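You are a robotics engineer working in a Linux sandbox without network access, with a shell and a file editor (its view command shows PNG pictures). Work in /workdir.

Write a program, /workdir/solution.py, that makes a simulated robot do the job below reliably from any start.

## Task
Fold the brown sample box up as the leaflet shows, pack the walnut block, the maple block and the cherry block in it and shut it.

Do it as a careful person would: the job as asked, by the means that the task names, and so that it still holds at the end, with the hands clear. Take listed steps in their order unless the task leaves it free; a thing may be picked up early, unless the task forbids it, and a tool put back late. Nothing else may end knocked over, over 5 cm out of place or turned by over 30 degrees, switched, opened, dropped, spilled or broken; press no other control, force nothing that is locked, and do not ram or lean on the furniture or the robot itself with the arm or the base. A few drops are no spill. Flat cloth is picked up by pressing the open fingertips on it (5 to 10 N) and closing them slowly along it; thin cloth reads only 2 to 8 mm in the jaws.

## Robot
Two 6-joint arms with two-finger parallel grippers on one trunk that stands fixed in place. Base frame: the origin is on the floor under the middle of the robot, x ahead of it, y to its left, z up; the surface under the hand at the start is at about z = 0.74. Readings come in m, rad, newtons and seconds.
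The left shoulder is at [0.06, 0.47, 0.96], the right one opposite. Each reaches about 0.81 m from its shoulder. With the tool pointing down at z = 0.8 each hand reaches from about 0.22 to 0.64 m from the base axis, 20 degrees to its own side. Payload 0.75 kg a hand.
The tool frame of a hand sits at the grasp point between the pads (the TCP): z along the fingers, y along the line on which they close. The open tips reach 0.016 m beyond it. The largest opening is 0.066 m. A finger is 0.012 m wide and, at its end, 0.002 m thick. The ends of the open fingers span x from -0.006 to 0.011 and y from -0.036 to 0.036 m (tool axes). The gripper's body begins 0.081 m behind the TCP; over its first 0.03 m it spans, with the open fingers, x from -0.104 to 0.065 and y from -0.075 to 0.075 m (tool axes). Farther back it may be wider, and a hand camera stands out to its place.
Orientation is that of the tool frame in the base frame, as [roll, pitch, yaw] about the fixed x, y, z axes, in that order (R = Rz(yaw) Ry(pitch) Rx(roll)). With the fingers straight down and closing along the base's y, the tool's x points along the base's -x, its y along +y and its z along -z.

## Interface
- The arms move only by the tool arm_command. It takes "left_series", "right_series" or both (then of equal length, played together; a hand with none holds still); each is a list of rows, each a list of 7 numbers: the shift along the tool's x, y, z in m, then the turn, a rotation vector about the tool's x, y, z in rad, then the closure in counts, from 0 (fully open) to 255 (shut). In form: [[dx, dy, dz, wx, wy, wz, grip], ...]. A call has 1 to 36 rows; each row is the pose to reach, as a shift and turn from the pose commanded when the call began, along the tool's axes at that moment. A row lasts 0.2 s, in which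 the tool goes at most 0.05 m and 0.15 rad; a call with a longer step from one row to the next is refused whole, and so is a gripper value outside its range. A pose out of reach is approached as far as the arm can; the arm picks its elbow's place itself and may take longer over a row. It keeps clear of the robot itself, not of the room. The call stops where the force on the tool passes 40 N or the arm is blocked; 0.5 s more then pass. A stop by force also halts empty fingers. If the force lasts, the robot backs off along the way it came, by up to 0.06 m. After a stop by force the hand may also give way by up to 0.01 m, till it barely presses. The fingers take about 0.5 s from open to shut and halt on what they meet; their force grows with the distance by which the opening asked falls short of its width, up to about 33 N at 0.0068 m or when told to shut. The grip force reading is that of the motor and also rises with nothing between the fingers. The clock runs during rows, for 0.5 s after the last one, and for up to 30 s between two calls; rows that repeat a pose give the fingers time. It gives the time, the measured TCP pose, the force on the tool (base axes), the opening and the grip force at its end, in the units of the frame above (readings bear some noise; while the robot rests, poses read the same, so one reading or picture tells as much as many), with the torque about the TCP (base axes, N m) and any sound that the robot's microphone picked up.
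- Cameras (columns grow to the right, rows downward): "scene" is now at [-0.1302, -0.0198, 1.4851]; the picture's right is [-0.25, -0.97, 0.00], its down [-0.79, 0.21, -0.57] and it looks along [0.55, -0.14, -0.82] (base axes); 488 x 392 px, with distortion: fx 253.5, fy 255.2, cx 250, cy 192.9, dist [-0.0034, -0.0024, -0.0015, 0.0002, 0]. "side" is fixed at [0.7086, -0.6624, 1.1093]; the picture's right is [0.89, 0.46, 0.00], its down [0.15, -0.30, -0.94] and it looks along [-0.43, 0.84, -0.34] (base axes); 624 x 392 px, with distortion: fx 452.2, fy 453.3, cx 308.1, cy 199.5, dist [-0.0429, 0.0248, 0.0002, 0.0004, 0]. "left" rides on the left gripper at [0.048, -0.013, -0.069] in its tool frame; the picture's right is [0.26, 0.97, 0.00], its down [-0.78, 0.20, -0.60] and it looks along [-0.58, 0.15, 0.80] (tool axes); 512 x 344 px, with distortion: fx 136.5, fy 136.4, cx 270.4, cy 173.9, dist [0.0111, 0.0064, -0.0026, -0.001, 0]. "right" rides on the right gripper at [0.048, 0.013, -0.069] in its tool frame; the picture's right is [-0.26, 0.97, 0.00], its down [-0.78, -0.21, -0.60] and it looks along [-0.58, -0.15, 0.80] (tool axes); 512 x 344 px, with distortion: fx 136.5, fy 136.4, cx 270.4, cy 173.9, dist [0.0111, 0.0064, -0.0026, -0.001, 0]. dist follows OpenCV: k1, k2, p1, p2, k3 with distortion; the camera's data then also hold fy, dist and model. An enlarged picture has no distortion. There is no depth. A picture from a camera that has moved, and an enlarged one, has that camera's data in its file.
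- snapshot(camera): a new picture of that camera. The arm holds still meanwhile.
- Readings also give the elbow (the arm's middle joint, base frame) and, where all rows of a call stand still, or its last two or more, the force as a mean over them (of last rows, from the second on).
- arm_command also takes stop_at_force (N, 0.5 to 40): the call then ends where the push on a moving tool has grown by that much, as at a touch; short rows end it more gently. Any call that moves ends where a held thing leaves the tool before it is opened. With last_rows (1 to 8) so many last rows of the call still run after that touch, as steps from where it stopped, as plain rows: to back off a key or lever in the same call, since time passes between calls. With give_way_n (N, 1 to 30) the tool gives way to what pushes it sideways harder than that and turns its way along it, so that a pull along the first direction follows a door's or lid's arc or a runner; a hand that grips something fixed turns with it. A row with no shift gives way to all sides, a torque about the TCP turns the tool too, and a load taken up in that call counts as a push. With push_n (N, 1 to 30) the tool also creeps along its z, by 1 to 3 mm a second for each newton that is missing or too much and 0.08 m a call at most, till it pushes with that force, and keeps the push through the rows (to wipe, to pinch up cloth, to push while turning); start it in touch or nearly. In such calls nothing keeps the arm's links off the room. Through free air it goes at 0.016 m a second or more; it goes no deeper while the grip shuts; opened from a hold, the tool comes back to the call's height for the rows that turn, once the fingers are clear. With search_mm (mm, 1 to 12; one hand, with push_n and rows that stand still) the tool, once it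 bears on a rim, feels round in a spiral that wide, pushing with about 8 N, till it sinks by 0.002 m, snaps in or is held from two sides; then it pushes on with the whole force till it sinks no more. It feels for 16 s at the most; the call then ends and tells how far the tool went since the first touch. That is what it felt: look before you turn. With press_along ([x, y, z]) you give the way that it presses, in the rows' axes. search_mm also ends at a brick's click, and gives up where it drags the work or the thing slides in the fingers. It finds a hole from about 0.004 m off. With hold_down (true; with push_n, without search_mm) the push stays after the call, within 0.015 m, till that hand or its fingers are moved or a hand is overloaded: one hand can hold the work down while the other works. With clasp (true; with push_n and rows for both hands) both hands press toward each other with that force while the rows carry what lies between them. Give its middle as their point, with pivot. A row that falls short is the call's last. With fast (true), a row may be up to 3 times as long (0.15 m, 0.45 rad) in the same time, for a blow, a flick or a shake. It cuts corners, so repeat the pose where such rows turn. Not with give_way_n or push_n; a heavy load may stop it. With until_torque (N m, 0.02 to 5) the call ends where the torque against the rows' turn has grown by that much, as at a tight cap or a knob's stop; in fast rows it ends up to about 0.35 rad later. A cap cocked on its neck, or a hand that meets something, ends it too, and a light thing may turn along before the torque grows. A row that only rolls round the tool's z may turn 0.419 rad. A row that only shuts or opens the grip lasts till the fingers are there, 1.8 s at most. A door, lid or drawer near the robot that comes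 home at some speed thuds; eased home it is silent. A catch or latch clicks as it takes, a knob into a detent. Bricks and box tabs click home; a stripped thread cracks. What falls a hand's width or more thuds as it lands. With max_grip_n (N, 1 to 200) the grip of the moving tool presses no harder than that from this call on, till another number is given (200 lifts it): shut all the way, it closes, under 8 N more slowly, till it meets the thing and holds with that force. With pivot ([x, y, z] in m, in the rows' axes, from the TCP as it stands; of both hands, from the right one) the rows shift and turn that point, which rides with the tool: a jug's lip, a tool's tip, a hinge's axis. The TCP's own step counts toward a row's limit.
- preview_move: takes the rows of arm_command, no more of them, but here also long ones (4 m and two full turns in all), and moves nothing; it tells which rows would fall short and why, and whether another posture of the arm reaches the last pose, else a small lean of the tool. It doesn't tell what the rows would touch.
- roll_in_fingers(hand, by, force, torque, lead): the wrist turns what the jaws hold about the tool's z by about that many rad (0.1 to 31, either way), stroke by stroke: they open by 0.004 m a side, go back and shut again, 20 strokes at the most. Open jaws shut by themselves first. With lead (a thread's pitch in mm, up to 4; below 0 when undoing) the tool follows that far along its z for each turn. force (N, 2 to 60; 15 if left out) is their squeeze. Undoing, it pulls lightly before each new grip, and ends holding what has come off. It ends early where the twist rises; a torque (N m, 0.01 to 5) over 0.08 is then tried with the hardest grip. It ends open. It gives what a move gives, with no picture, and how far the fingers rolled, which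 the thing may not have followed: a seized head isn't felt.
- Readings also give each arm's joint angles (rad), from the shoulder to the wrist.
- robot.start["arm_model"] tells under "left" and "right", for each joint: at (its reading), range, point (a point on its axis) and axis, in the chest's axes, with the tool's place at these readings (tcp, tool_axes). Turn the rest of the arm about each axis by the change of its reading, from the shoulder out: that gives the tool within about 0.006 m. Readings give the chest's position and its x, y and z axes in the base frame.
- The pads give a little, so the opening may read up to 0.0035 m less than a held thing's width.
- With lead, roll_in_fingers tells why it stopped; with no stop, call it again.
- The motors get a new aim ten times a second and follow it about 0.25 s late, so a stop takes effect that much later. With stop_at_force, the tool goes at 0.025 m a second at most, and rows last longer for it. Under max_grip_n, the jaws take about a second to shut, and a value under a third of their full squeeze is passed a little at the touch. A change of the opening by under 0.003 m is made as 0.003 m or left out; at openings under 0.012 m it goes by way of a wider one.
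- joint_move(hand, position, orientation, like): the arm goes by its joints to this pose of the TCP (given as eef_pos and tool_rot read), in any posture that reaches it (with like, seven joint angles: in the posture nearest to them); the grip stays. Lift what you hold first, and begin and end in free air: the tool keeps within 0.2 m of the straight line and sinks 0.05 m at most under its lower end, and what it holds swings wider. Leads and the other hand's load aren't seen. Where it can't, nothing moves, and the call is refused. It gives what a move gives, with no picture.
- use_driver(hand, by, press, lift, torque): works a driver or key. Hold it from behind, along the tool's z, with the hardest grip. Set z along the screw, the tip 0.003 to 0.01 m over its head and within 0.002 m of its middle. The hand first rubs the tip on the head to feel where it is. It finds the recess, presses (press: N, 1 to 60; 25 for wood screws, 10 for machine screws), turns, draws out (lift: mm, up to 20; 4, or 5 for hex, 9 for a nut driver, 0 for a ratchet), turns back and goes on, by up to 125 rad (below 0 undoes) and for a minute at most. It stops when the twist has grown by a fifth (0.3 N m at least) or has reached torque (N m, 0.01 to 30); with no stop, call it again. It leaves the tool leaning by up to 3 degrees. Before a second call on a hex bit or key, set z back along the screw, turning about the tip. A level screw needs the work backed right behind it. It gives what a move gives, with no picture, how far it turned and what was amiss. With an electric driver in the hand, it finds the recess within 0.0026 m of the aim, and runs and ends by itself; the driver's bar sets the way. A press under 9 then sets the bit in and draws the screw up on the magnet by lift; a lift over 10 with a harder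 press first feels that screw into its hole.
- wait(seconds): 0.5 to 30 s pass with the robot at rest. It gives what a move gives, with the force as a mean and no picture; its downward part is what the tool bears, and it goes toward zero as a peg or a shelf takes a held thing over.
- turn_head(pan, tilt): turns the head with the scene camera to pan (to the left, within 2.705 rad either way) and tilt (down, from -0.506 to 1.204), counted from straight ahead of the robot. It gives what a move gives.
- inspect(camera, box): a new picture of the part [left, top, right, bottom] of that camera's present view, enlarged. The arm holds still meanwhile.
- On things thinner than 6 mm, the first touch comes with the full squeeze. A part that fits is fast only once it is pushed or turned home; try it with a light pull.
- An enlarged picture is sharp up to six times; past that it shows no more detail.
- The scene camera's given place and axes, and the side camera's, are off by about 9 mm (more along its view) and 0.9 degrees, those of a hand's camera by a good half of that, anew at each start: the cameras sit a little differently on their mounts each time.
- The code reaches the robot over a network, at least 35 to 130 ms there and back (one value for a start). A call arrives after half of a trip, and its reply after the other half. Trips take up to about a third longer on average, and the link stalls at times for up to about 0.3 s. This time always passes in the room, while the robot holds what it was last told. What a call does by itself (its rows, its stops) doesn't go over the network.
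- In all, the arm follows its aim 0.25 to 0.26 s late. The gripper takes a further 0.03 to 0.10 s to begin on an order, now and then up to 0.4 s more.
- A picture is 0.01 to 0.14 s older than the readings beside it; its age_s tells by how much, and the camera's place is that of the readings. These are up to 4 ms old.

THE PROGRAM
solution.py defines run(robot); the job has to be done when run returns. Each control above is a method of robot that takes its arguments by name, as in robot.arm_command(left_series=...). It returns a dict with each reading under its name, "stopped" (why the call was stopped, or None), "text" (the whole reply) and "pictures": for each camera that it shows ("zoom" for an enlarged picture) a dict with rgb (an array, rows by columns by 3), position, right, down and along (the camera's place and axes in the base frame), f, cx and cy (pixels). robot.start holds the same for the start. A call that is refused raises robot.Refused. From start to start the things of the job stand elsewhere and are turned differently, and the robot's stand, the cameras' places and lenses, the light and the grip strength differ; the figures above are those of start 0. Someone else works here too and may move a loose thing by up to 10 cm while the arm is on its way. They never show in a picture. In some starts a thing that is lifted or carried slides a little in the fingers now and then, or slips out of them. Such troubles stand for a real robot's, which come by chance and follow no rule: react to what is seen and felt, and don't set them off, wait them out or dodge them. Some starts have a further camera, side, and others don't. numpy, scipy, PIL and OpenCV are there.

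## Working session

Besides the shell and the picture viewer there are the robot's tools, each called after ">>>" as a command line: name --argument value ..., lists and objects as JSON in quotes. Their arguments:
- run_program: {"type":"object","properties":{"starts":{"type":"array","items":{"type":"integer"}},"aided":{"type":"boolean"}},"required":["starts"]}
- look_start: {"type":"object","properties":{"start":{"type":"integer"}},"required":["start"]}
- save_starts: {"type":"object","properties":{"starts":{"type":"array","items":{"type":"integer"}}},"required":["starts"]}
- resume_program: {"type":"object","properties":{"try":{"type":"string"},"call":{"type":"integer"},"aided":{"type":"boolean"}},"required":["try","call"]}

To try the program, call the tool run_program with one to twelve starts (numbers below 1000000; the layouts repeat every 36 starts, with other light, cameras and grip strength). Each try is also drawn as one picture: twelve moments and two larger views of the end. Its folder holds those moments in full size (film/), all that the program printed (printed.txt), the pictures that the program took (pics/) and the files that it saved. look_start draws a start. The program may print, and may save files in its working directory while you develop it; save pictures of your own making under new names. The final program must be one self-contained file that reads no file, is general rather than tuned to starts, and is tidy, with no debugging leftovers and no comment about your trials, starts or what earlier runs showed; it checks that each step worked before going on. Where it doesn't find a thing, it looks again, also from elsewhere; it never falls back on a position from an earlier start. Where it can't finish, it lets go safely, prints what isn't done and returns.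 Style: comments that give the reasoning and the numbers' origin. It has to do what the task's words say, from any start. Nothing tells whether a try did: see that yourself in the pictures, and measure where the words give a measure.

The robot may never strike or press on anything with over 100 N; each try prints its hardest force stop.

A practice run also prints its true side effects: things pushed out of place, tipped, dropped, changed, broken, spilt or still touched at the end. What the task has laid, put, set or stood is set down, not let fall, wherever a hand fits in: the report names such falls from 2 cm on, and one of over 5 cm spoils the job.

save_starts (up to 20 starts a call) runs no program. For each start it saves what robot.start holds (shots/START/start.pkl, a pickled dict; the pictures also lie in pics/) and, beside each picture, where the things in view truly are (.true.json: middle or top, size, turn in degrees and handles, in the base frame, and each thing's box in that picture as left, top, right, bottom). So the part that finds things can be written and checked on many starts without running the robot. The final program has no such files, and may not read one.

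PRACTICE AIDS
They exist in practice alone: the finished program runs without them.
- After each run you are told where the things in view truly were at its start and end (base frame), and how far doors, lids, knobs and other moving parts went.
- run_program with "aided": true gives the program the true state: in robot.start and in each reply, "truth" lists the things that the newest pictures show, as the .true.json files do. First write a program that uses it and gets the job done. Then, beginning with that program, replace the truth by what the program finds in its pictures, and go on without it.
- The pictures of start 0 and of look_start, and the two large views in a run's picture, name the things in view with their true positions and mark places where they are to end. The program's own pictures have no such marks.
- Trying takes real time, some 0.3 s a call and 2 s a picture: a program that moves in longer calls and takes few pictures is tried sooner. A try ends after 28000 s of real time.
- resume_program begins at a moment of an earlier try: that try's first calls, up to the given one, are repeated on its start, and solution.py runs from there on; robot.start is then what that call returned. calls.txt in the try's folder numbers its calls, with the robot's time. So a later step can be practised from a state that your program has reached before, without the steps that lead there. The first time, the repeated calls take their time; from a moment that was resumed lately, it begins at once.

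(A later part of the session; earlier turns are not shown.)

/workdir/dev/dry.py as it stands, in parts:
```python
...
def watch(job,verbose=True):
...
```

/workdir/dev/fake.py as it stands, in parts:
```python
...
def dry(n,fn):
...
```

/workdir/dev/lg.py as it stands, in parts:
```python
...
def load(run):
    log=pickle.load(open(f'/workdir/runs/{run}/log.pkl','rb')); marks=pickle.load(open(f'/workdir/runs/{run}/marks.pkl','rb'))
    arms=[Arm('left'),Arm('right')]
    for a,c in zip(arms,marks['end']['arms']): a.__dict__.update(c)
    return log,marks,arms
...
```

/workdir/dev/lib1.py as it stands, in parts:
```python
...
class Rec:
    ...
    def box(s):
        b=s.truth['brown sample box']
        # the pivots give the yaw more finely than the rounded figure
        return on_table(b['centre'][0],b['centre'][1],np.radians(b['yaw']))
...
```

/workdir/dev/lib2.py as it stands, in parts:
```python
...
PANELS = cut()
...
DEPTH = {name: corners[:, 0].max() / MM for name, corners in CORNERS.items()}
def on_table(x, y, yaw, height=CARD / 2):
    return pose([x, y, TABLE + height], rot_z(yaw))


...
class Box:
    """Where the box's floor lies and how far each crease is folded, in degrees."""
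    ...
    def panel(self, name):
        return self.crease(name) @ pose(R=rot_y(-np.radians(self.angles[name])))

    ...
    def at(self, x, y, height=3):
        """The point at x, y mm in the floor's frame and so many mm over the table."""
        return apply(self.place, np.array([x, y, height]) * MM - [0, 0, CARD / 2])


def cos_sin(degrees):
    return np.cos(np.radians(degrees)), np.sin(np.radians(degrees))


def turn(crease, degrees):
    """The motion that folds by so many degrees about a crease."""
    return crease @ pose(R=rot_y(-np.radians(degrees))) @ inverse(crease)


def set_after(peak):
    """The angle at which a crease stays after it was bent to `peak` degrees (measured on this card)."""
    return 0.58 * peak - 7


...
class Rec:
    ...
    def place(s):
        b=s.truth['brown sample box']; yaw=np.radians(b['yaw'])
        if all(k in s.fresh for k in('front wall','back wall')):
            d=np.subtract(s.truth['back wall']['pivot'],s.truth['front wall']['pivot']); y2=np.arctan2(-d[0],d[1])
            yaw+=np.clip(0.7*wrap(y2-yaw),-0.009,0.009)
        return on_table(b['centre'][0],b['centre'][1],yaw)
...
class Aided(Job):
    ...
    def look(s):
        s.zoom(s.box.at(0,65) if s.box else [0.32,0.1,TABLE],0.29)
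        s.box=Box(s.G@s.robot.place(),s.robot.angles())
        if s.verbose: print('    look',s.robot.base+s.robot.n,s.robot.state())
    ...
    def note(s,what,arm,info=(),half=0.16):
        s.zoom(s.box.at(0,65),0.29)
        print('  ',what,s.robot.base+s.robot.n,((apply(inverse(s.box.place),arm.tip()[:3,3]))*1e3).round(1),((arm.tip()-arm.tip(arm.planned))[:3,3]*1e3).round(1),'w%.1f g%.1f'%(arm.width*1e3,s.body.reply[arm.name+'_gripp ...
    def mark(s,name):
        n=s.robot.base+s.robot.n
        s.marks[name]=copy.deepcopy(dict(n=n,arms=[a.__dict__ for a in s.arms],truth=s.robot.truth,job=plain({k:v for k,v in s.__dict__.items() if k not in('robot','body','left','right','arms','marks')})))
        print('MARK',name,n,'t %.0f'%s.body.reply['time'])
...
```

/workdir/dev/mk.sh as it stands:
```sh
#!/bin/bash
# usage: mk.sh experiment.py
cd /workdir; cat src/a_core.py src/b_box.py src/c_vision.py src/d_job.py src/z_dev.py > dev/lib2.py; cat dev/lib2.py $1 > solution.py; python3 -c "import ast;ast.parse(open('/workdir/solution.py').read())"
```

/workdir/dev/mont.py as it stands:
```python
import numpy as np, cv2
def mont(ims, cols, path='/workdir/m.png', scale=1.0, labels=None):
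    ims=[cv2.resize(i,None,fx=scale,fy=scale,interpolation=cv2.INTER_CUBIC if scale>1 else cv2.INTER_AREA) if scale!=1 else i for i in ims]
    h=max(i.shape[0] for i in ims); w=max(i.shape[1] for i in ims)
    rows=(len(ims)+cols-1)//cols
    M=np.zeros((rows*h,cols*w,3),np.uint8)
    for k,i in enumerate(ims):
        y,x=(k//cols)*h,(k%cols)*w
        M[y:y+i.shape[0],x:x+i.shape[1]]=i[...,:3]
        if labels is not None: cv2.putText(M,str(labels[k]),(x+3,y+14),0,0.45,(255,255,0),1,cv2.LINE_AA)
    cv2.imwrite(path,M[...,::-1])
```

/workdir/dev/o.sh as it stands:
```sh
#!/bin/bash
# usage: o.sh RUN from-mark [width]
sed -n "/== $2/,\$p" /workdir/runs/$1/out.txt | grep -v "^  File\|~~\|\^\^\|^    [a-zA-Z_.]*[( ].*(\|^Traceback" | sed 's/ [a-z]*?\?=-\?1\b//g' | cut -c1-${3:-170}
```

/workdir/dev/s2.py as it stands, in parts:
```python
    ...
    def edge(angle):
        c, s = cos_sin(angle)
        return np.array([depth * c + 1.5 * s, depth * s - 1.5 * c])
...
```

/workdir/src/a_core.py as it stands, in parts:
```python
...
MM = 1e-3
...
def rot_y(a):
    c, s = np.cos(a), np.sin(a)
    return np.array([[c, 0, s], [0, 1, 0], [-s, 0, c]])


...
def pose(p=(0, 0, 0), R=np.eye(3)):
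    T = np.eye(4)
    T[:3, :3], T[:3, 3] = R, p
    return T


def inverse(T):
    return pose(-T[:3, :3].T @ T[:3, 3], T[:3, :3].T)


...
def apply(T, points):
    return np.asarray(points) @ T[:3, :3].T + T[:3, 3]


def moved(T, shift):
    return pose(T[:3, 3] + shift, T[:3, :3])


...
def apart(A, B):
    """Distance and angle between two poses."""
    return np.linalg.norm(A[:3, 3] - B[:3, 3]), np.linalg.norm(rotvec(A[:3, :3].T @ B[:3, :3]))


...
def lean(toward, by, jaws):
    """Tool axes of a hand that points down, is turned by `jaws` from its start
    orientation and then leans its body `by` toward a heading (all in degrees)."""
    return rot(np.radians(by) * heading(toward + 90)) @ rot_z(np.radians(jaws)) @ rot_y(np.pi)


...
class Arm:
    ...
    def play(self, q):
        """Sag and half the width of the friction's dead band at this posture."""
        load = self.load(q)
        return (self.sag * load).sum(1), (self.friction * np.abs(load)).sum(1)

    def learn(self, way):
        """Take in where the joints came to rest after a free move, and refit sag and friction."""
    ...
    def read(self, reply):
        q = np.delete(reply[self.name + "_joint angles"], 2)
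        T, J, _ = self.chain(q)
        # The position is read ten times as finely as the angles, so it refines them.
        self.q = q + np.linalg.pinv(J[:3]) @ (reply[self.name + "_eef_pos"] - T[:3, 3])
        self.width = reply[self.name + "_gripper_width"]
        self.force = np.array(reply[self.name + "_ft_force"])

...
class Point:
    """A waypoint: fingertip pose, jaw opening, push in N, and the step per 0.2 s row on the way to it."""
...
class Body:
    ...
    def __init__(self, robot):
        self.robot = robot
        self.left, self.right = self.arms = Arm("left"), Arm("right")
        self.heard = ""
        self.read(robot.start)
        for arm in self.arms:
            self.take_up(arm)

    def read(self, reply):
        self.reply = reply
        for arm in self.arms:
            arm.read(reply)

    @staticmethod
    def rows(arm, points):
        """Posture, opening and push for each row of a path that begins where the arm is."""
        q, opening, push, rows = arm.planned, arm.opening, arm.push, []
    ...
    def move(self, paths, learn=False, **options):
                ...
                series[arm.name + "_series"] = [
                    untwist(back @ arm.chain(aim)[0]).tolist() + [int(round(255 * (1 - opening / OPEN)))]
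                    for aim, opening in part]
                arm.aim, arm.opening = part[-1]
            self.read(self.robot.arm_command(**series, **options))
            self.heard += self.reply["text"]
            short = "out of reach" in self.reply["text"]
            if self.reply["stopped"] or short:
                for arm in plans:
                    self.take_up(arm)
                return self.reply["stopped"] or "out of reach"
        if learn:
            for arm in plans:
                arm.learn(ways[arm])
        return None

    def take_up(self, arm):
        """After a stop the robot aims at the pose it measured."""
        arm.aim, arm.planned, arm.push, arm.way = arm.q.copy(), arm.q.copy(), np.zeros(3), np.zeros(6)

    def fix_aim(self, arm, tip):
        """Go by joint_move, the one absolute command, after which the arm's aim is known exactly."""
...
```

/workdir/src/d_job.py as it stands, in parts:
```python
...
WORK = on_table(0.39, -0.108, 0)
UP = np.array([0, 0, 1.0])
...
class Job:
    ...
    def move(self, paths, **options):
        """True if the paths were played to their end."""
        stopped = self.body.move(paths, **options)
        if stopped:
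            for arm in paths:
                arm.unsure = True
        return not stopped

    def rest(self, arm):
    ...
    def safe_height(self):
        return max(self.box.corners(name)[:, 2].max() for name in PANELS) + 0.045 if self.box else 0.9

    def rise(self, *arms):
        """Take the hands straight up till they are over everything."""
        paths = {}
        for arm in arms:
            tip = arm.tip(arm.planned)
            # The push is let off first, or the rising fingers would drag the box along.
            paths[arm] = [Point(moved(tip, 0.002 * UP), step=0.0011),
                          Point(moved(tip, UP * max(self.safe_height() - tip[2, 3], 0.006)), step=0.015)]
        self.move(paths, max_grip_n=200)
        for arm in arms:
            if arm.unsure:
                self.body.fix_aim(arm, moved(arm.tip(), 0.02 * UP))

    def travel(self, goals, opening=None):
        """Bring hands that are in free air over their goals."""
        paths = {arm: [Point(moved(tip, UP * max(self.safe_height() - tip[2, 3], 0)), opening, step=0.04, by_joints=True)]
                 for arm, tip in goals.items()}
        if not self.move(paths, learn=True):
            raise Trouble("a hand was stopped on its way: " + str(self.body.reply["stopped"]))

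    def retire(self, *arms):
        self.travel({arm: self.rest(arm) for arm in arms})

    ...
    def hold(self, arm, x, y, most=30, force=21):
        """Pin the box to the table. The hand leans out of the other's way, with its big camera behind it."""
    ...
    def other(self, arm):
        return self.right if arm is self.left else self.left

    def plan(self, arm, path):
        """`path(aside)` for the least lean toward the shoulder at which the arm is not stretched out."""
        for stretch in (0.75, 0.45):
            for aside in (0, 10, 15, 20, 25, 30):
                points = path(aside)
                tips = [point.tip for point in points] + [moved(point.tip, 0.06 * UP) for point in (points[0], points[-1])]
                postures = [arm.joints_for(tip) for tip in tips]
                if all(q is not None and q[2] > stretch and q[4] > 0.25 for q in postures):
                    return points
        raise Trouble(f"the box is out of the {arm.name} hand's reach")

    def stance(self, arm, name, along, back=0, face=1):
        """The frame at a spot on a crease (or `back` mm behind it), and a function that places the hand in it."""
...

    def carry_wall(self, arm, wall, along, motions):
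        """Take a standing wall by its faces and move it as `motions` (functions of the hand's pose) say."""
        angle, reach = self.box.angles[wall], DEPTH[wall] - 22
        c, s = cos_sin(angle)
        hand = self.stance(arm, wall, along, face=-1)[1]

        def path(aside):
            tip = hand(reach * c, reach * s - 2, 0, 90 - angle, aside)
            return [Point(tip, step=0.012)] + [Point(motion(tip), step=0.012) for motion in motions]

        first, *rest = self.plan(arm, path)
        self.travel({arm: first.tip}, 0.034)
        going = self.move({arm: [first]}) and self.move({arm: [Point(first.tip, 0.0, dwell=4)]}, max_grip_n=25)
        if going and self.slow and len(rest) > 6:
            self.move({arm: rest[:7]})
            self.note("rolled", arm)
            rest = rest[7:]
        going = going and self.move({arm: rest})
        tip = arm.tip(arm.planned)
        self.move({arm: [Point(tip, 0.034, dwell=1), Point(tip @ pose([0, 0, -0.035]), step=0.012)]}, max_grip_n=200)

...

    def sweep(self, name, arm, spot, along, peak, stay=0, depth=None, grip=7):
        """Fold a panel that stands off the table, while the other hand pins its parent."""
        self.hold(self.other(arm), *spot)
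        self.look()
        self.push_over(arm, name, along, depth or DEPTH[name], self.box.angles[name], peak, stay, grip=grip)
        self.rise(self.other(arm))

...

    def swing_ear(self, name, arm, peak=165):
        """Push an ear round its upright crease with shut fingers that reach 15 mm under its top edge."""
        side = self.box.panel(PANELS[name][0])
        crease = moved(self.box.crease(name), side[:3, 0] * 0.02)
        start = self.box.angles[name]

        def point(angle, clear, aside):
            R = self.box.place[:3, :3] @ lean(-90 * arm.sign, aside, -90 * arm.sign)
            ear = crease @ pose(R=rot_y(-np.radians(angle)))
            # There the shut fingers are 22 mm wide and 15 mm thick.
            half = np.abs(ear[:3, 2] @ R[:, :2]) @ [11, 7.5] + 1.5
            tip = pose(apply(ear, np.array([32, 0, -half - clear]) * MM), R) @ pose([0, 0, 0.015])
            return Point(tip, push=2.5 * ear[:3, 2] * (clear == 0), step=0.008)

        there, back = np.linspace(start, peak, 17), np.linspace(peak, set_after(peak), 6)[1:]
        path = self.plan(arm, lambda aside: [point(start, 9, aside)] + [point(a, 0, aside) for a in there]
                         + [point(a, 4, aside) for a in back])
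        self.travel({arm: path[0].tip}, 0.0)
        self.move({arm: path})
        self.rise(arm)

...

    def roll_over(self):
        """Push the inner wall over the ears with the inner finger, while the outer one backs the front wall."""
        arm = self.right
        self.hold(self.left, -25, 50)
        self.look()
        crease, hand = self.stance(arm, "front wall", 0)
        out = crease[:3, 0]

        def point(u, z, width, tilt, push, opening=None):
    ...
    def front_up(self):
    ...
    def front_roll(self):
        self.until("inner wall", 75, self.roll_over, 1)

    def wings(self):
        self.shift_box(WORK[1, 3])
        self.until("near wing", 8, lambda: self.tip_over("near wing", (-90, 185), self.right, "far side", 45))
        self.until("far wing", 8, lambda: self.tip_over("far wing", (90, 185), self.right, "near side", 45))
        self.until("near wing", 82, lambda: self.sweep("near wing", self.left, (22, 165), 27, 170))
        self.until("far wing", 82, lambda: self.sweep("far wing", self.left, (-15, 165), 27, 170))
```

```bash
cd /workdir && python3 - <<'E'
import re
p='src/a_core.py'; s=open(p).read()
s=s.replace("""                for arm in plans:
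                    self.take_up(arm)
                return self.reply["stopped"] or "out of reach"
        if learn:
            for arm in plans:
                arm.learn(ways[arm])
        return None
""","""                for arm in self.arms:
                    self.take_up(arm)
                    arm.unsure = True
                return self.reply["stopped"] or "out of reach"
        for arm in plans if learn else ():
            if apart(arm.tip(), arm.tip(arm.planned))[0] > 0.012:
                arm.unsure = True
            if not arm.unsure:
                arm.learn(ways[arm])
        return None
""")
s=s.replace('''"""After a stop the robot aims at the pose it measured."""''','''"""After a stop the robot aims both hands at the poses it measured."""''')
open(p,'w').write(s)
p='src/d_job.py'; s=open(p).read()
s=s.replace("""        stopped = self.body.move(paths, **options)
        if stopped:
            for arm in paths:
                arm.unsure = True
        return not stopped
""","""        return not self.body.move(paths, **options)
""")
s=s.replace("""        self.move(paths, max_grip_n=200)
        for arm in arms:
            if arm.unsure:
                self.body.fix_aim(arm, moved(arm.tip(), 0.02 * UP))

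""","""        self.move(paths, max_grip_n=200)

""")
s=s.replace("""        paths = {arm: [Point(moved(tip, UP * max(self.safe_height() - tip[2, 3], 0)), opening, step=0.04, by_joints=True)]
                 for arm, tip in goals.items()}
""","""        for arm in goals:
            if arm.unsure:
                self.body.fix_aim(arm, moved(arm.tip(), 0.02 * UP))
        paths = {arm: [Point(moved(tip, UP * max(self.safe_height() - tip[2, 3], 0)), opening, step=0.04, by_joints=True)]
                 for arm, tip in goals.items()}
""")
a=s.index("    def carry_wall("); b=s.index("    def sweep(")
s=s[:a]+'''    def pinch(self, arm, wall, along, motions, least=0, face=-1, push=0):
        """Take a standing wall by its faces and move it as `motions` (functions of the hand's pose) say."""
        angle, reach = self.box.angles[wall], DEPTH[wall] - 22
        c, s = cos_sin(angle)
        hand = self.stance(arm, wall, along, face=face)[1]

        def path(aside):
            tip = hand(reach * c, reach * s - 2, 0, 90 - angle, aside)
            return [Point(tip, step=0.012)] + [Point(motion(tip), push=-push * UP, step=0.012) for motion in motions]

        first, *rest = self.plan(arm, path, least)
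        self.travel({arm: first.tip}, 0.034)
        going = self.move({arm: [first]}) and self.move({arm: [Point(first.tip, 0.0, dwell=4)]}, max_grip_n=25)
        if going and self.slow and len(rest) > 6:
            self.move({arm: rest[:7]})
            self.note("rolled", arm)
            rest = rest[7:]
        return going and self.move({arm: rest})

    def let_go(self, arm):
        tip = arm.tip(arm.planned)
        self.move({arm: [Point(tip, dwell=1), Point(tip, 0.034, dwell=1), Point(tip @ pose([0, 0, -0.035]), step=0.012)]},
                  max_grip_n=200)

    def tip_over(self, name, spot, arm, wall, along, by=42, follow=1.0):
        """First bend of a panel that one hand pins, while the other raises the box by a wall."""
        self.hold(self.other(arm), *spot, 25)
        crease = self.box.crease(name)

        def tipped(angle, tip):
            return pose((turn(crease, -angle) @ tip)[:3, 3], (turn(crease, -follow * angle) @ tip)[:3, :3])

        angles = np.r_[np.linspace(0, by, 8)[1:], np.linspace(by, set_after(by), 5)[1:]]
        self.pinch(arm, wall, along, [functools.partial(tipped, angle) for angle in angles])
        self.let_go(arm)
        self.rise(*self.arms)

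    def shift_box(self, y, within=0.012):
        """Slide the box by a wall till it lies square, with its floor's middle at this y."""
        there = on_table(WORK[0, 3], y, 0)
        for _ in range(3):
            if max(np.linalg.norm(self.box.at(0, s) - Box(there).at(0, s)) for s in (-130, 270)) < within:
                return
            arm = self.right if self.box.place[1, 3] + y < 0 else self.left
            slide = there @ inverse(self.box.place)
            wall = "near side" if self.box.angles["near side"] > 60 else "far side"
            self.pinch(arm, wall, 0, [lambda tip: slide @ tip])
            self.let_go(arm)
            self.rise(arm)
            self.retire(arm)
            self.look()

'''+s[b:]
s=s.replace('''    def plan(self, arm, path):''','''    def plan(self, arm, path, least=0):''').replace("for aside in (0, 10, 15, 20, 25, 30):","for aside in range(least, 36, 5):")
a=s.index("    def swing_ear("); b=s.index("    def roll_over(")
s=s[:a]+'''    def swing_ear(self, name, arm, peak=163):
        """Push an ear round its upright crease with shut fingers that reach 15 mm under its top edge.
        The other hand holds its side wall, which would else lean in and wedge the ear's foot on the card."""
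        wall, holder = PANELS[name][0], self.other(arm)
        # Held at 86 degrees, the wall keeps the ear's end 4 mm higher than an upright one would.
        back = min(86 - self.box.angles[wall], 0)
        lean_out = turn(self.box.crease(wall), back)
        held = self.pinch(holder, wall, 38 * arm.sign, [lambda tip: lean_out @ tip], 25, 1, 8)
        self.look()
        crease = moved(self.box.crease(name), self.box.panel(wall)[:3, 0] * 0.02)
        start = self.box.angles[name]

        def point(angle, clear, aside):
            R = self.box.place[:3, :3] @ lean(-90 * arm.sign, aside, -90 * arm.sign)
            ear = crease @ pose(R=rot_y(-np.radians(angle)))
            # There the shut fingers are 22 mm wide and 15 mm thick.
            half = np.abs(ear[:3, 2] @ R[:, :2]) @ [11, 7.5] + 1.5
            tip = pose(apply(ear, np.array([33, 0, -half - clear]) * MM), R) @ pose([0, 0, 0.015])
            return Point(tip, push=2.5 * ear[:3, 2] * (clear == 0), step=0.008)

        there, back = np.linspace(start, peak, 17), np.linspace(peak, set_after(peak), 6)[1:]
        path = self.plan(arm, lambda aside: [point(start, 10, aside)] + [point(a, 0, aside) for a in there]
                         + [point(a, 5, aside) for a in back], 20)
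        self.travel({arm: path[0].tip}, 0.0)
        if held:
            for part in (path[:7], path[7:12], path[12:18]):
                self.move({arm: part})
                self.note("ear", arm)
            self.move({arm: path[18:]})
        self.rise(arm)
        self.let_go(holder)
        self.rise(holder)

    def fold_ears(self):
        for end, arm in (("front", self.right), ("back", self.left)):
            for name in (f"near {end} ear", f"far {end} ear"):
                self.shift_box(-0.04, 0.02)
                self.until(name, 76, lambda: self.swing_ear(name, arm), 2)

'''+s[b:]
open(p,'w').write(s)
E
cat > dev/x2.py <<'E'
def run(robot):
    play(robot,['fold_ears','front_up','front_roll','wings'],('030_*','near_side'),quiet=True)
E
dev/mk.sh dev/x2.py
cat > /tmp/t4.py <<'E'
exec(open('/workdir/dev/dry.py').read())
def g(job):
    watch(job); job.box=Box(WORK,{'near side':92,'far side':86}); job.robot.wait=lambda **k:None
    for e in PANELS:
        if 'ear' in e[4:]: job.box.angles[e]=-25
    def until(name,angle,action,tries=3):
        print(name,angle); action(); job.retire(*job.arms); job.box.angles[name]={5:10,7:12,8:12,35:46}.get(angle,88)
    job.until=until
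    sb=job.shift_box
    def shift(y,within=0.012): sb(y,within); job.box.place=on_table(0.39,y,0)
    job.shift_box=shift
    job.fold_ears()
    job.front_up(); job.front_roll(); job.box.angles.update({'front wall':90,'wall top':90,'inner wall':90}); job.wings(); print(job.nrows,job.ncalls)
dry(1,g)
E
python3 /tmp/t4.py; grep MARK runs/030_start3/out.txt
```

```text
near front ear 76
    29 hands 11 body-table 83 deck 52 q4 0.44 q2 1.67
    30 hands 17 body-table 83 deck 52 q4 0.44 q2 1.67
far front ear 76
    42 hands 11 body-table 83 deck 190 q4 0.74 q2 0.85
    43 hands 16 body-table 83 deck 188 q4 0.74 q2 0.85
near back ear 76
    51 hands 430 body-table 83 deck 52 q4 0.35 q2 1.97
    52 hands 81 body-table 83 deck 52 q4 0.35 q2 1.85
    53 hands 59 body-table 83 deck 35 q4 0.35 q2 1.83
    54 hands 51 body-table 83 deck 52 q4 0.35 q2 1.66
    55 hands 11 body-table 83 deck 52 q4 0.35 q2 1.54
    56 hands 17 body-table 83 deck 52 q4 0.35 q2 1.54
    57 hands 58 body-table 83 deck 52 q4 0.35 q2 1.67
    58 hands 79 body-table 83 deck 52 q4 0.35 q2 1.67
far back ear 76
    68 hands 11 body-table 83 deck 190 q4 0.84 q2 1.03
    69 hands 16 body-table 83 deck 188 q4 0.83 q2 1.09
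front wall 5
front wall 35
inner wall 75
near wing 8
far wing 8
near wing 82
    174 hands 24 body-table 52 deck 43 q4 0.64 q2 1.09
    175 hands 24 body-table 52 deck 75 q4 0.70 q2 1.09
far wing 82
1817 190
MARK begin 42 t 60
MARK clear_table 87 t 143
MARK place_blank 94 t 158
MARK far_side 122 t 247
MARK near_side 149 t 338
MARK fold_ears 219 t 563
MARK end 308 t 747
```

```bash
cd /workdir && sed -i 's/\[lambda tip: lean_out @ tip\], 25, 1, 8)/[lambda tip: lean_out @ tip], 30, 1, 8)/; s/+ \[point(a, 5, aside) for a in back\], 20)/+ [point(a, 5, aside) for a in back], 25)/' src/d_job.py && dev/mk.sh dev/x2.py && python3 /tmp/t4.py
```

```text
near front ear 76
    25 hands 371 body-table 70 deck 52 q4 0.36 q2 1.73
    26 hands 96 body-table 70 deck 52 q4 0.36 q2 1.73
    27 hands 75 body-table 70 deck 32 q4 0.36 q2 1.73
    28 hands 66 body-table 70 deck 52 q4 0.36 q2 1.73
    29 hands 26 body-table 70 deck 52 q4 0.36 q2 1.73
    30 hands 31 body-table 70 deck 52 q4 0.36 q2 1.73
    31 hands 73 body-table 70 deck 52 q4 0.36 q2 1.73
    32 hands 94 body-table 70 deck 52 q4 0.36 q2 1.73
    33 hands 91 body-table 102 deck 60 q4 0.40 q2 1.79
far front ear 76
near back ear 76
    51 hands 439 body-table 70 deck 52 q4 0.32 q2 2.01
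    52 hands 97 body-table 70 deck 52 q4 0.32 q2 1.92
    53 hands 75 body-table 70 deck 32 q4 0.32 q2 1.88
    54 hands 66 body-table 70 deck 52 q4 0.32 q2 1.72
    55 hands 26 body-table 70 deck 52 q4 0.32 q2 1.61
    56 hands 31 body-table 70 deck 52 q4 0.32 q2 1.61
    57 hands 73 body-table 70 deck 52 q4 0.32 q2 1.73
    58 hands 95 body-table 70 deck 52 q4 0.32 q2 1.73
    59 hands 91 body-table 102 deck 60 q4 0.36 q2 1.73
far back ear 76
front wall 5
front wall 35
inner wall 75
near wing 8
far wing 8
near wing 82
    174 hands 24 body-table 52 deck 43 q4 0.64 q2 1.09
    175 hands 24 body-table 52 deck 75 q4 0.70 q2 1.09
far wing 82
1814 190
```

>>> resume_program --try "030_start5" --call 153 --aided true

```text
start 5: the program ran to its end; ended at 586 s after 120 calls; force stops 0; side effects: none; picture: runs/031_start5/film.png
truly, at the start (base frame, m): brown sample box middle [0.329, 0.026, 0.741], turned 23.0 degrees; walnut block middle [0.564, 0.159, 0.749], turned -75.0 degrees; brown sample box inside top [0.328, 0.028, 0.743], turned 23.0 degrees; maple block middle [0.552, 0.032, 0.749], turned -17.0 degrees; cherry block middle [0.608, -0.079, 0.749], turned -91.0 degrees; brown sample box left front ear middle [0.276, -0.113, 0.741], turned to -0.0 degrees (shut 90.0, open 0.0); brown sample box inner wall middle [0.391, -0.117, 0.741], turned to 0.0 degrees (shut 90.0, open 0.0); brown sample box wall top middle [0.381, -0.093, 0.741], turned to -0.0 degrees (shut 90.0, open 0.0); brown sample box front wall middle [0.371, -0.069, 0.741], turned to -0.0 degrees (shut 90.0, open 0.0); brown sample box left side middle [0.234, -0.015, 0.741], turned to 0.0 degrees (shut 90.0, open 0.0); brown sample box right front ear middle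 [0.467, -0.03, 0.741], turned to -0.0 degrees (shut 90.0, open 0.0); brown sample box back wall middle [0.288, 0.122, 0.741], turned to -0.0 degrees (shut 90.0, open 0.0); brown sample box left back ear middle [0.193, 0.08, 0.741], turned to 0.0 degrees (shut 90.0, open 0.0); brown sample box lid middle [0.248, 0.213, 0.741], turned to -0.0 degrees (shut 90.0, open 0.0); brown sample box left lid wing middle [0.161, 0.178, 0.741], turned to 0.0 degrees (shut 90.0, open 0.0); brown sample box right side middle [0.425, 0.068, 0.741], turned to 0.0 degrees (shut 90.0, open 0.0)
truly, at the end (base frame, m): brown sample box middle [0.383, -0.038, 0.742], turned 1.0 degrees; walnut block middle [0.531, 0.337, 0.749], turned 0.0 degrees; brown sample box inside top [0.383, -0.037, 0.743], turned 1.0 degrees; maple block middle [0.529, 0.418, 0.749], turned 0.0 degrees; cherry block middle [0.532, -0.336, 0.749], turned -179.0 degrees; brown sample box lid flap middle [0.378, 0.259, 0.742], turned to 0.0 degrees (shut 90.0, open 0.0); brown sample box wall top middle [0.384, -0.148, 0.78], turned to 55.1 degrees (shut 90.0, open 0.0); brown sample box inner wall middle [0.384, -0.131, 0.798], turned to 32.6 degrees (shut 90.0, open 0.0); brown sample box left lid wing middle [0.285, 0.166, 0.742], turned to 1.4 degrees (shut 90.0, open 0.0); brown sample box lid middle [0.38, 0.165, 0.741], turned to 0.0 degrees (shut 90.0, open 0.0); brown sample box front wall middle [0.384, -0.135, 0.759], turned to 50.2 degrees (shut 90.0, open 0.0); brown sample box left front ear middle [0.331, -0.119, 0.764], turned to 87.2 degrees (shut 90.0, open 0.0); brown sample box right front ear middle [0.438, -0.118, 0.765], turned to 84.8 degrees (shut 90.0, open 0.0); brown sample box right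 lid wing middle [0.474, 0.169, 0.742], turned to 1.2 degrees (shut 90.0, open 0.0); brown sample box left back ear middle [0.323, 0.05, 0.764], turned to 65.5 degrees (shut 90.0, open 0.0); brown sample box left side middle [0.301, -0.04, 0.764], turned to 90.0 degrees (shut 90.0, open 0.0)
truly, parts that move: brown sample box left front ear turns from 90 (shut) to 0 (open) degrees: -0 at the start, -57.1 to 162.4 on the way, 87.2 at the end; brown sample box inner wall turns from 90 (shut) to 0 (open) degrees: 0 at the start, 0 to 62.8 on the way, 32.6 at the end; brown sample box wall top turns from 90 (shut) to 0 (open) degrees: -0 at the start, -0 to 97.9 on the way, 55.1 at the end; brown sample box front wall turns from 90 (shut) to 0 (open) degrees: -0 at the start, -0 to 90.6 on the way, 50.2 at the end; brown sample box left side turns from 90 (shut) to 0 (open) degrees: 0 at the start, 0 to 154 on the way, 90 at the end; brown sample box right front ear turns from 90 (shut) to 0 (open) degrees: -0 at the start, -26.1 to 163 on the way, 84.8 at the end; brown sample box back wall turns from 90 (shut) to 0 (open) degrees: -0 at the start, -0.6 to 13.2 on the way, -0 at the end; brown sample box left back ear turns from 90 (shut) to 0 (open) degrees: 0 at the start, -57.1 to 164.3 on the way, 65.5 at the end
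real s 245 calls 120
```

```bash
cd /workdir && dev/o.sh 031_start5 fold_ears 200
```

```text
== fold_ears
    look 161 [0.391, -0.036] y0 t0 fs?=86 ns?=92 ffe=-12 nfe=-31 fbe?=-12 nbe=-31
    look 166 [0.389, -0.035] y0 t0 fs=86 ns=86 ffe?=-12 nfe=-31 fbe=-12 nbe=-31
   ear 169 [ -77.6 -104.5   30.5] [1.8 2.6 0.9] w0.0 g22.7 [-10.5  -6.8   4.1] [0.389, -0.034] y0 t0 fs=86 ns=86 ffe=-12 nfe=27 fbe=-12 nbe=-31
   ear 171 [-50.2 -81.3  31.5] [1.  2.  0.2] w0.0 g22.3 [-8.7 -9.2  3.3] [0.39, -0.033] y1 t0 fs=86 ns=86 ffe=-12 nfe=94 fbe=-12 nbe=-31
   ear 173 [-64.8 -40.8  30.4] [-1.   2.9 -0.2] w0.0 g23.2 [4.6 1.3 5.8] [0.39, -0.033] y1 t0 fs=86 ns=86 ffe=-12 nfe=162 fbe=-12 nbe=-31
    look 179 [0.39, -0.033] y1 t0 fs?=86 ns?=86 ffe=-12 nfe=83 fbe?=-12 nbe=-31
    look 184 [0.386, -0.033] y0 t0 fs=86 ns=86 ffe=-12 nfe=83 fbe=-12 nbe=-31
   ear 187 [  71.2 -103.5   31. ] [-1.4  2.2  0.8] w0.0 g22.3 [16.9  7.8 -6.9] [0.386, -0.033] y0 t0 fs=86 ns=86 ffe=40 nfe=83 fbe=-12 nbe?=-31
   ear 189 [ 51.1 -77.9  32.3] [0.6 2.  0.4] w0.0 g22.8 [-11.4  -8.6   6.2] [0.386, -0.033] y0 t0 fs=86 ns=86 ffe=103 nfe=83 fbe=-12 nbe?=-31
   ear 191 [ 67.4 -44.6  31.4] [ 2.9 -0.9  0.5] w0.0 g22.8 [-13.9 -10.9   3.4] [0.386, -0.033] y0 t0 fs=86 ns=86 ffe=163 nfe=83 fbe=-12 nbe?=-31
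    look 197 [0.386, -0.033] y0 t0 fs?=85 ns?=86 ffe=84 nfe=83 fbe?=-12 nbe=-31
    look 202 [0.385, -0.032] y0 t0 fs=85 ns=86 ffe=84 nfe=83 fbe=-12 nbe=-31
   ear 205 [-78.5 104.7  32.1] [ 1.6 -2.5  2.4] w0.0 g22.5 [-9.5  8.1  3.9] [0.385, -0.032] y0 t0 fs?=85 ns=86 ffe=84 nfe=83 fbe=-12 nbe=25
   ear 207 [-52.1  81.8  32.3] [-0.3 -1.6  0.6] w0.0 g22.7 [-8.2 10.8  4.1] [0.386, -0.034] y-1 t0 fs?=85 ns=86 ffe=83 nfe=83 fbe=-12 nbe=95
   ear 209 [-65.6  42.2  30.9] [-1.2 -1.5  0.1] w0.0 g23.1 [-5.7 10.6  4.7] [0.386, -0.034] y-1 t0 fs=85 ns=86 ffe=83 nfe=83 fbe=-12 nbe=164
    look 215 [0.386, -0.034] y-1 t0 fs?=85 ns?=86 ffe=83 nfe=83 fbe?=-12 nbe=84
    look 220 [0.384, -0.034] y-1 t0 fs=85 ns=86 ffe=83 nfe=83 fbe=-12 nbe=84
   ear 223 [ 72.1 104.4  29.9] [-0.7 -1.3 -0.4] w0.0 g22.3 [ 16.  -11.8  -6.4] [0.384, -0.035] y0 t0 fs=85 ns?=86 ffe=83 nfe=83 fbe=38 nbe=84
   ear 225 [50.4 77.9 33.2] [-0.4 -2.   1.2] w0.0 g22.8 [-11.7  10.8   5. ] [0.383, -0.035] y0 t0 fs=85 ns?=86 ffe=83 nfe=83 fbe=103 nbe=84
   ear 227 [67.1 44.2 32.3] [2.5 0.4 1.4] w0.0 g22.6 [-14.8  13.7   4.1] [0.383, -0.035] y0 t0 fs=85 ns=86 ffe=83 nfe=83 fbe=163 nbe=84
    look 233 [0.384, -0.035] y0 t0 fs?=85 ns?=86 ffe=83 nfe=83 fbe?=83 nbe=84
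MARK fold_ears 233 t 519
== front_up
    look 234 [0.384, -0.035] y0 t0 fs?=85 ns?=86 ffe=83 nfe=83 fbe?=83 nbe=84
    look 237 [0.384, -0.035] y0 t0 fs=85 ns=86 ffe=83 nfe=83 fbe=83 nbe=84
   peak 242 [  0.5 -56.8  85. ] [0.5 1.6 1.3] w44.9 g0.6 [-11.1 -14.3   0.8] [0.385, -0.035] y0 t0 fw=79 wt=23 iw=7 fs=84 ns=86 ffe=88 nfe=88 fbe=83 nbe=84
    look 248 [0.385, -0.036] y0 t0 fw=38 wt=13 fs?=84 ns?=86 ffe=84 nfe=83 fbe?=83 nbe=84
MARK front_up 248 t 550
== front_roll
    look 251 [0.381, -0.036] y0 t0 fw=37 wt=13 fs=84 ns=89 ffe=84 nfe=85 fbe=83 nbe=64
   roll 254 [  -0.9 -182.5   24.8] [-0.9  2.3  0.9] w39.6 g0.0 [1.4 0.2 5.8] [0.381, -0.036] y0 t0 fw=37 wt=13 fs=84 ns=89 ffe=84 nfe=85 fbe=83 nbe=64
   roll 256 [   1.5 -102.5   71.3] [1.5 1.3 1.6] w39.6 g0.0 [-11.1 -10.2   3.2] [0.381, -0.036] y0 t0 fw=81 wt=18 iw=4 fs=83 ns=88 ffe=88 nfe=89 fbe=83 nbe=64
   roll 258 [ -2.6 -73.7  59.4] [-2.6  4.3 -0.5] w39.8 g0.0 [-9.3 -9.9  7.7] [0.381, -0.036] y0 t0 fw=91 wt=41 iw=12 fs=83 ns=88 ffe=94 nfe=90 fbe=83 nbe=64
   roll 260 [ -3.1 -66.   36.5] [-3.1  2.3 -3.1] w40.3 g1.1 [-8.8 -7.   7.6] [0.381, -0.036] y0 t0 fw=90 wt=83 iw=12 fs=88 ns=89 ffe=97 nfe=90 fbe=83 nbe=64
   roll 262 [ -2.3 -66.8  26.3] [-2.3  0.1 -2.6] w34.6 g0.9 [-10.5  -9.4   8.3] [0.381, -0.036] y0 t0 fw=89 wt=98 iw=23 fs=90 ns=90 ffe=91 nfe=90 fbe=83 nbe=64
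   roll 264 [ -0.9 -70.   20.3] [-0.9  1.3  0.7] w25.9 g3.0 [-11.5 -11.9   8. ] [0.381, -0.036] y0 t0 fw=89 wt=98 iw=46 fs=90 ns=90 ffe=90 nfe=90 fbe=83 nbe=64
   roll 266 [ -0.4 -73.8  19.3] [-0.4  4.8  4.3] w18.0 g25.0 [12.4 16.9 -4.6] [0.382, -0.036] y0 t0 fw=89 wt=96 iw=62 fs=90 ns=90 ffe=90 nfe=90 fbe=83 nbe=64
   squeeze 268 [ -0.5 -74.   19.4] [-0.5  4.6  4.4] w18.0 g24.3 [12.  15.4 -5. ] [0.382, -0.036] y0 t0 fw=89 wt=96 iw=63 fs=90 ns=90 ffe=90 nfe=90 fbe=83 nbe=64
   open 270 [  0.2 -74.8  19.2] [0.2 3.8 4.2] w30.2 g1.3 [10.1 12.9 -4.3] [0.382, -0.036] y0 t0 fw=88 wt=95 iw=55 fs=90 ns=90 ffe=90 nfe=90 fbe=83 nbe=64
    look 273 [0.383, -0.038] y1 t0 fw=50 wt=55 iw=33 fs?=87 ns=90 ffe=85 nfe=87 fbe?=83 nbe=66
    self.until("inner wall", 75, self.roll_over, 1)
<run_path>.Trouble: the inner wall does not stay up
MARK end 273 t 586
```

```bash
cd /workdir && python3 dev/lg.py p 031_start5 248 262 266 273 && python3 - <<'E'
import sys; sys.path.insert(0,'/workdir/dev')
from lg import *
log,marks,arms=load('031_start5')
for e in log:
    if e['n'] in (263,265,267): print(e['r']['text'][:900]); print(e['args']['right_series'][-1])
    if e['n']==268:
        for k in ('front wall','wall top','inner wall'): print(e['extra']['truth'][k])
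E
ls runs/031_start5/film shots/5/pics
```

```text
time: 574.3
left_eef_pos: [0.3584, 0.0255, 0.7584]
left_tool_rot: [-3.138, -0.431, -1.569]
left_ft_force: [-3.6, 6.3, 24.5]
left_torque: [0.12, 0.38, -0.18]
left_gripper_width: 0.0
left_gripper_force: 22.5
left_joint angles: [0.881, 0.738, 0.0, 1.571, 0.527, 0.55, 2.04]
left_elbow: [0.2161, 0.28, 1.142]
right_eef_pos: [0.3822, -0.1073, 0.7819]
right_tool_rot: [3.032, -0.035, 3.108]
right_ft_force: [-11.5, -11.9, 8.0]
right_torque: [0.3, -0.17, -0.07]
right_gripper_width: 0.0259
right_gripper_force: 3.0
right_joint angles: [0.803, 0.667, 0.0, 1.543, 0.131, 0.878, 0.756]
right_elbow: [0.2209, -0.303, 1.159]
right joints allow a turn about the tool's z of: [2.269, -3.84]
chest position: [-0.0003, -0.0001, 0.96]
chest axes: [[1.0, 0.0, 0.0004], [0.0, 1.0, 0.0], [-0.0004, 0.0, 1.0]]
head pan, tilt: [0.002, 0.998]
[0.00105705987486443, -0.0015765470601315779, 0.006570379243128421, 0.14076061679517232, 0.002847653994225906, -0.0029968208085146193, 157]
time: 576.2
left_eef_pos: [0.3584, 0.0255, 0.7584]
left_tool_rot: [-3.138, -0.431, -1.569]
left_ft_force: [-3.1, 6.4, 24.2]
left_torque: [0.17, 0.32, -0.24]
left_gripper_width: 0.0
left_gripper_force: 22.5
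left_joint angles: [0.881, 0.738, 0.0, 1.571, 0.527, 0.55, 2.04]
left_elbow: [0.2161, 0.28, 1.142]
right_eef_pos: [0.3819, -0.1104, 0.7804]
right_tool_rot: [3.07, -0.03, 3.109]
right_ft_force: [12.4, 16.9, -4.6]
right_torque: [0.12, 0.37, -0.14]
right_gripper_width: 0.018
right_gripper_force: 25.0
right_joint angles: [0.812, 0.675, 0.0, 1.529, 0.091, 0.908, 0.789]
right_elbow: [0.2212, -0.2999, 1.1569]
right joints allow a turn about the tool's z of: [2.269, -3.84]
chest position: [-0.0003, -0.0, 0.96]
chest axes: [[1.0, 0.0, 0.0003], [0.0, 1.0, -0.0001], [-0.0003, 0.0001, 1.0]]
head pan, tilt: [0.002, 0.998]
[-0.004433809505808128, -0.0023023961053494713, -0.016095984782756645, 0.016108079457105566, -0.02859573160126854, -0.007516874835611824, 213]
time: 577.7
left_eef_pos: [0.3586, 0.0252, 0.7585]
left_tool_rot: [-3.138, -0.433, -1.569]
left_ft_force: [-8.1, 9.6, 22.5]
left_mean force: [-5.73, 7.82, 23.22]
left_torque: [-0.1, -0.22, 0.07]
left_gripper_width: 0.0
left_gripper_force: 22.6
left_joint angles: [0.881, 0.738, 0.0, 1.571, 0.529, 0.55, 2.039]
left_elbow: [0.2161, 0.28, 1.142]
right_eef_pos: [0.3818, -0.1106, 0.7805]
right_tool_rot: [3.07, -0.03, 3.11]
right_ft_force: [12.0, 15.4, -5.0]
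right_mean force: [11.74, 16.01, -4.47]
right_torque: [0.31, 0.34, -0.12]
right_gripper_width: 0.018
right_gripper_force: 24.3
right_joint angles: [0.812, 0.675, 0.0, 1.529, 0.089, 0.908, 0.789]
right_elbow: [0.2212, -0.2999, 1.1569]
right joints allow a turn about the tool's z of: [2.269, -3.84]
chest position: [-0.0002, -0.0, 0.96]
chest axes: [[1.0, 0.0, 0.0003], [0.0, 1.0, -0.0001], [-0.0003, 0.0001, 1.0]]
head pan, tilt: [0.002, 0.998]
[1.1102230246251565e-16, 1.3877787807814457e-16, 0.0, -1.522612870408948e-16, 6.110254925075902e-17, -2.603926683176213e-16, 255]
{'name': 'brown sample box front wall', 'centre': [0.382, -0.119, 0.764], 'moves': 'turns', 'axis': [-1.0, -0.01, 0.0], 'pivot': [0.382, -0.118, 0.742], 'now': 88.6, 'shut_open': [90.0, 0.0]}
{'name': 'brown sample box wall top', 'centre': [0.382, -0.116, 0.786], 'moves': 'turns', 'axis': [-1.0, -0.01, 0.0], 'pivot': [0.382, -0.119, 0.786], 'now': 95.9, 'shut_open': [90.0, 0.0]}
{'name': 'brown sample box inner wall', 'centre': [0.382, -0.104, 0.765], 'handles': [[0.382, -0.098, 0.752]], 'moves': 'turns', 'axis': [-1.0, -0.01, 0.0], 'pivot': [0.382, -0.112, 0.786], 'now': 62.8, 'shut_open': [90.0, 0.0]}
runs/031_start5/film:
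00_0s.png
01_26s.png
02_51s.png
03_81s.png
04_108s.png
05_137s.png
06_169s.png
07_214s.png
08_294s.png
09_396s.png
10_490s.png
11_586s.png

shots/5/pics:
000_left.json
000_left.png
000_left.true.json
000_right.json
000_right.png
000_right.true.json
000_scene.json
000_scene.png
000_scene.true.json
000_side.json
000_side.png
000_side.true.json
```

View /workdir/m.png

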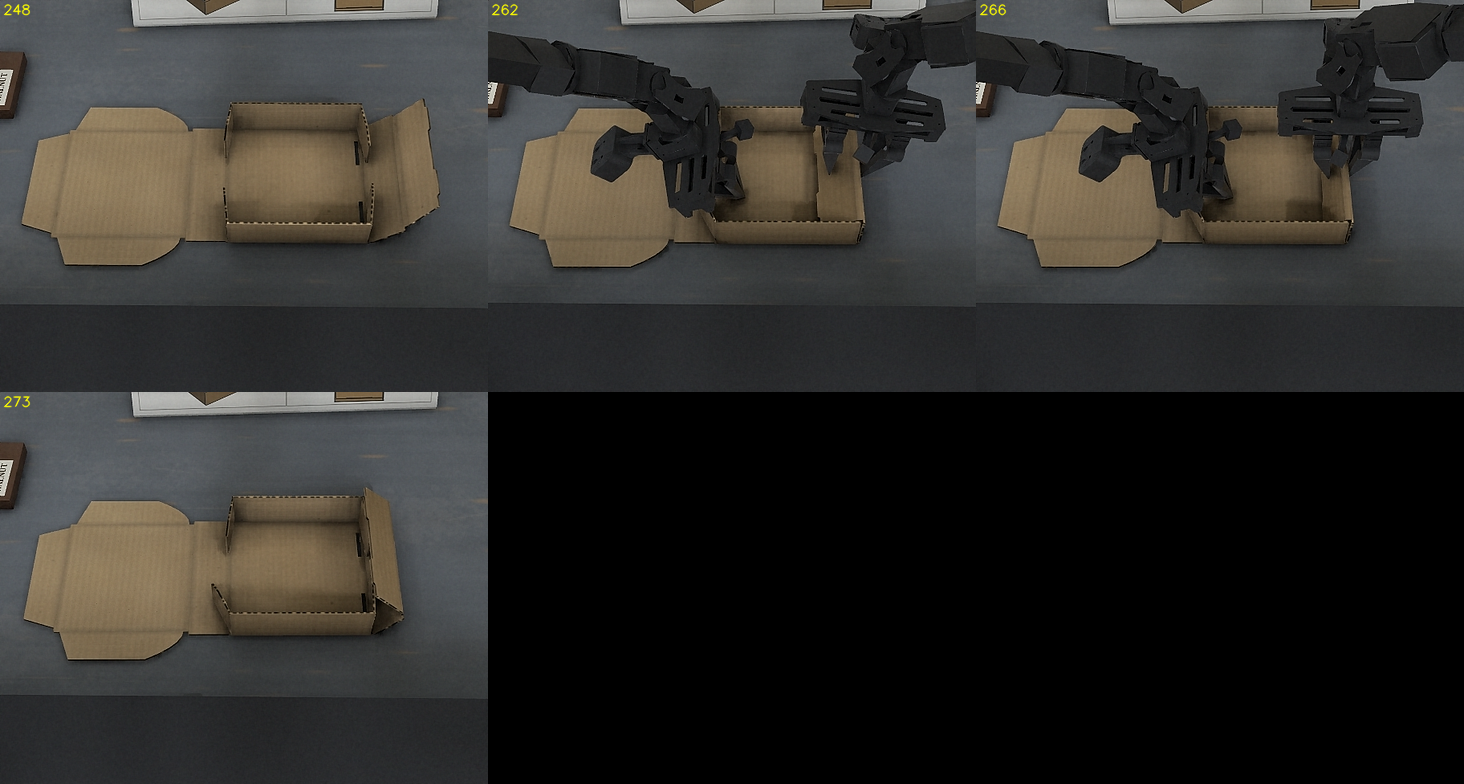

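```bash
cd /workdir
cat > dev/x3.py <<'E'
def roll(self):
    arm = self.right
    self.hold(self.left, 0, 35)
    self.look()
    crease, hand = self.stance(arm, "front wall", 0)
    out = crease[:3, 0]
    def point(u, z, width, tilt, push, opening=None):
        c, s = cos_sin(tilt)
        return Point(hand(u + width * c, z - width * s, width, tilt, 0), width * MM if opening is None else opening, push, step=0.006)
    path = []
    for angle in np.linspace(self.box.angles["front wall"] - 6, 90, 12):
        c, s = cos_sin(angle)
        path.append(point(94.6 * c + 3.5, 94.6 * s - 18, 40, 20, 3 * (c * UP - s * out)))
    for angle in np.linspace(0, 90, 10)[1:]:
        c, s = cos_sin(angle)
        path.append(point(-32 * s + 3.5 * c, 45 + 32 * c + 1.5 * s, 40, 20, -8 * (c * out + s * UP) - 2 * out))
    for angle in np.linspace(0, 60, 7)[1:]:
        c, s = cos_sin(angle); r=26+angle/60*11
        inward, tilt = 6.8 + r * c + 1.5 * s, 20 * max(1 - angle / 60, 0)
        path.append(point(-inward, 45 - r * s + 1.5 * c, (inward + 2.5) / cos_sin(tilt)[0], tilt, -7 * c * UP))
    self.travel({arm: path[0].tip}, 0.04)
    self.move({arm: path}); self.note("roll", arm)
    self.mark('rolled')
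    for g in (8,14,20,200):
        self.move({arm: [point(-17,9,19,0,(0,0,0),0.0)]+[point(-17,9,19,0,(0,0,0),0.0)]*5},max_grip_n=g); self.note("squeeze %d"%g, arm)
    for z,w in ((11,16),(13,14),(15,12),(17,10),(13,10),(9,10)):
        self.move({arm: [point(2-w,z,w,0,(0,0,0),0.0)]*3}); self.note("lift %d"%z, arm)
    tip = arm.tip(arm.planned)
    self.move({arm: [Point(tip, 0.03, dwell=1)]})
    self.note("open", arm)
    self.rise(*self.arms); self.retire(*self.arms); self.look()
def run(robot):
    play(robot,[roll],('031_*','front_up'),quiet=True)
E
dev/mk.sh dev/x3.py
```

```text
(no output)
```

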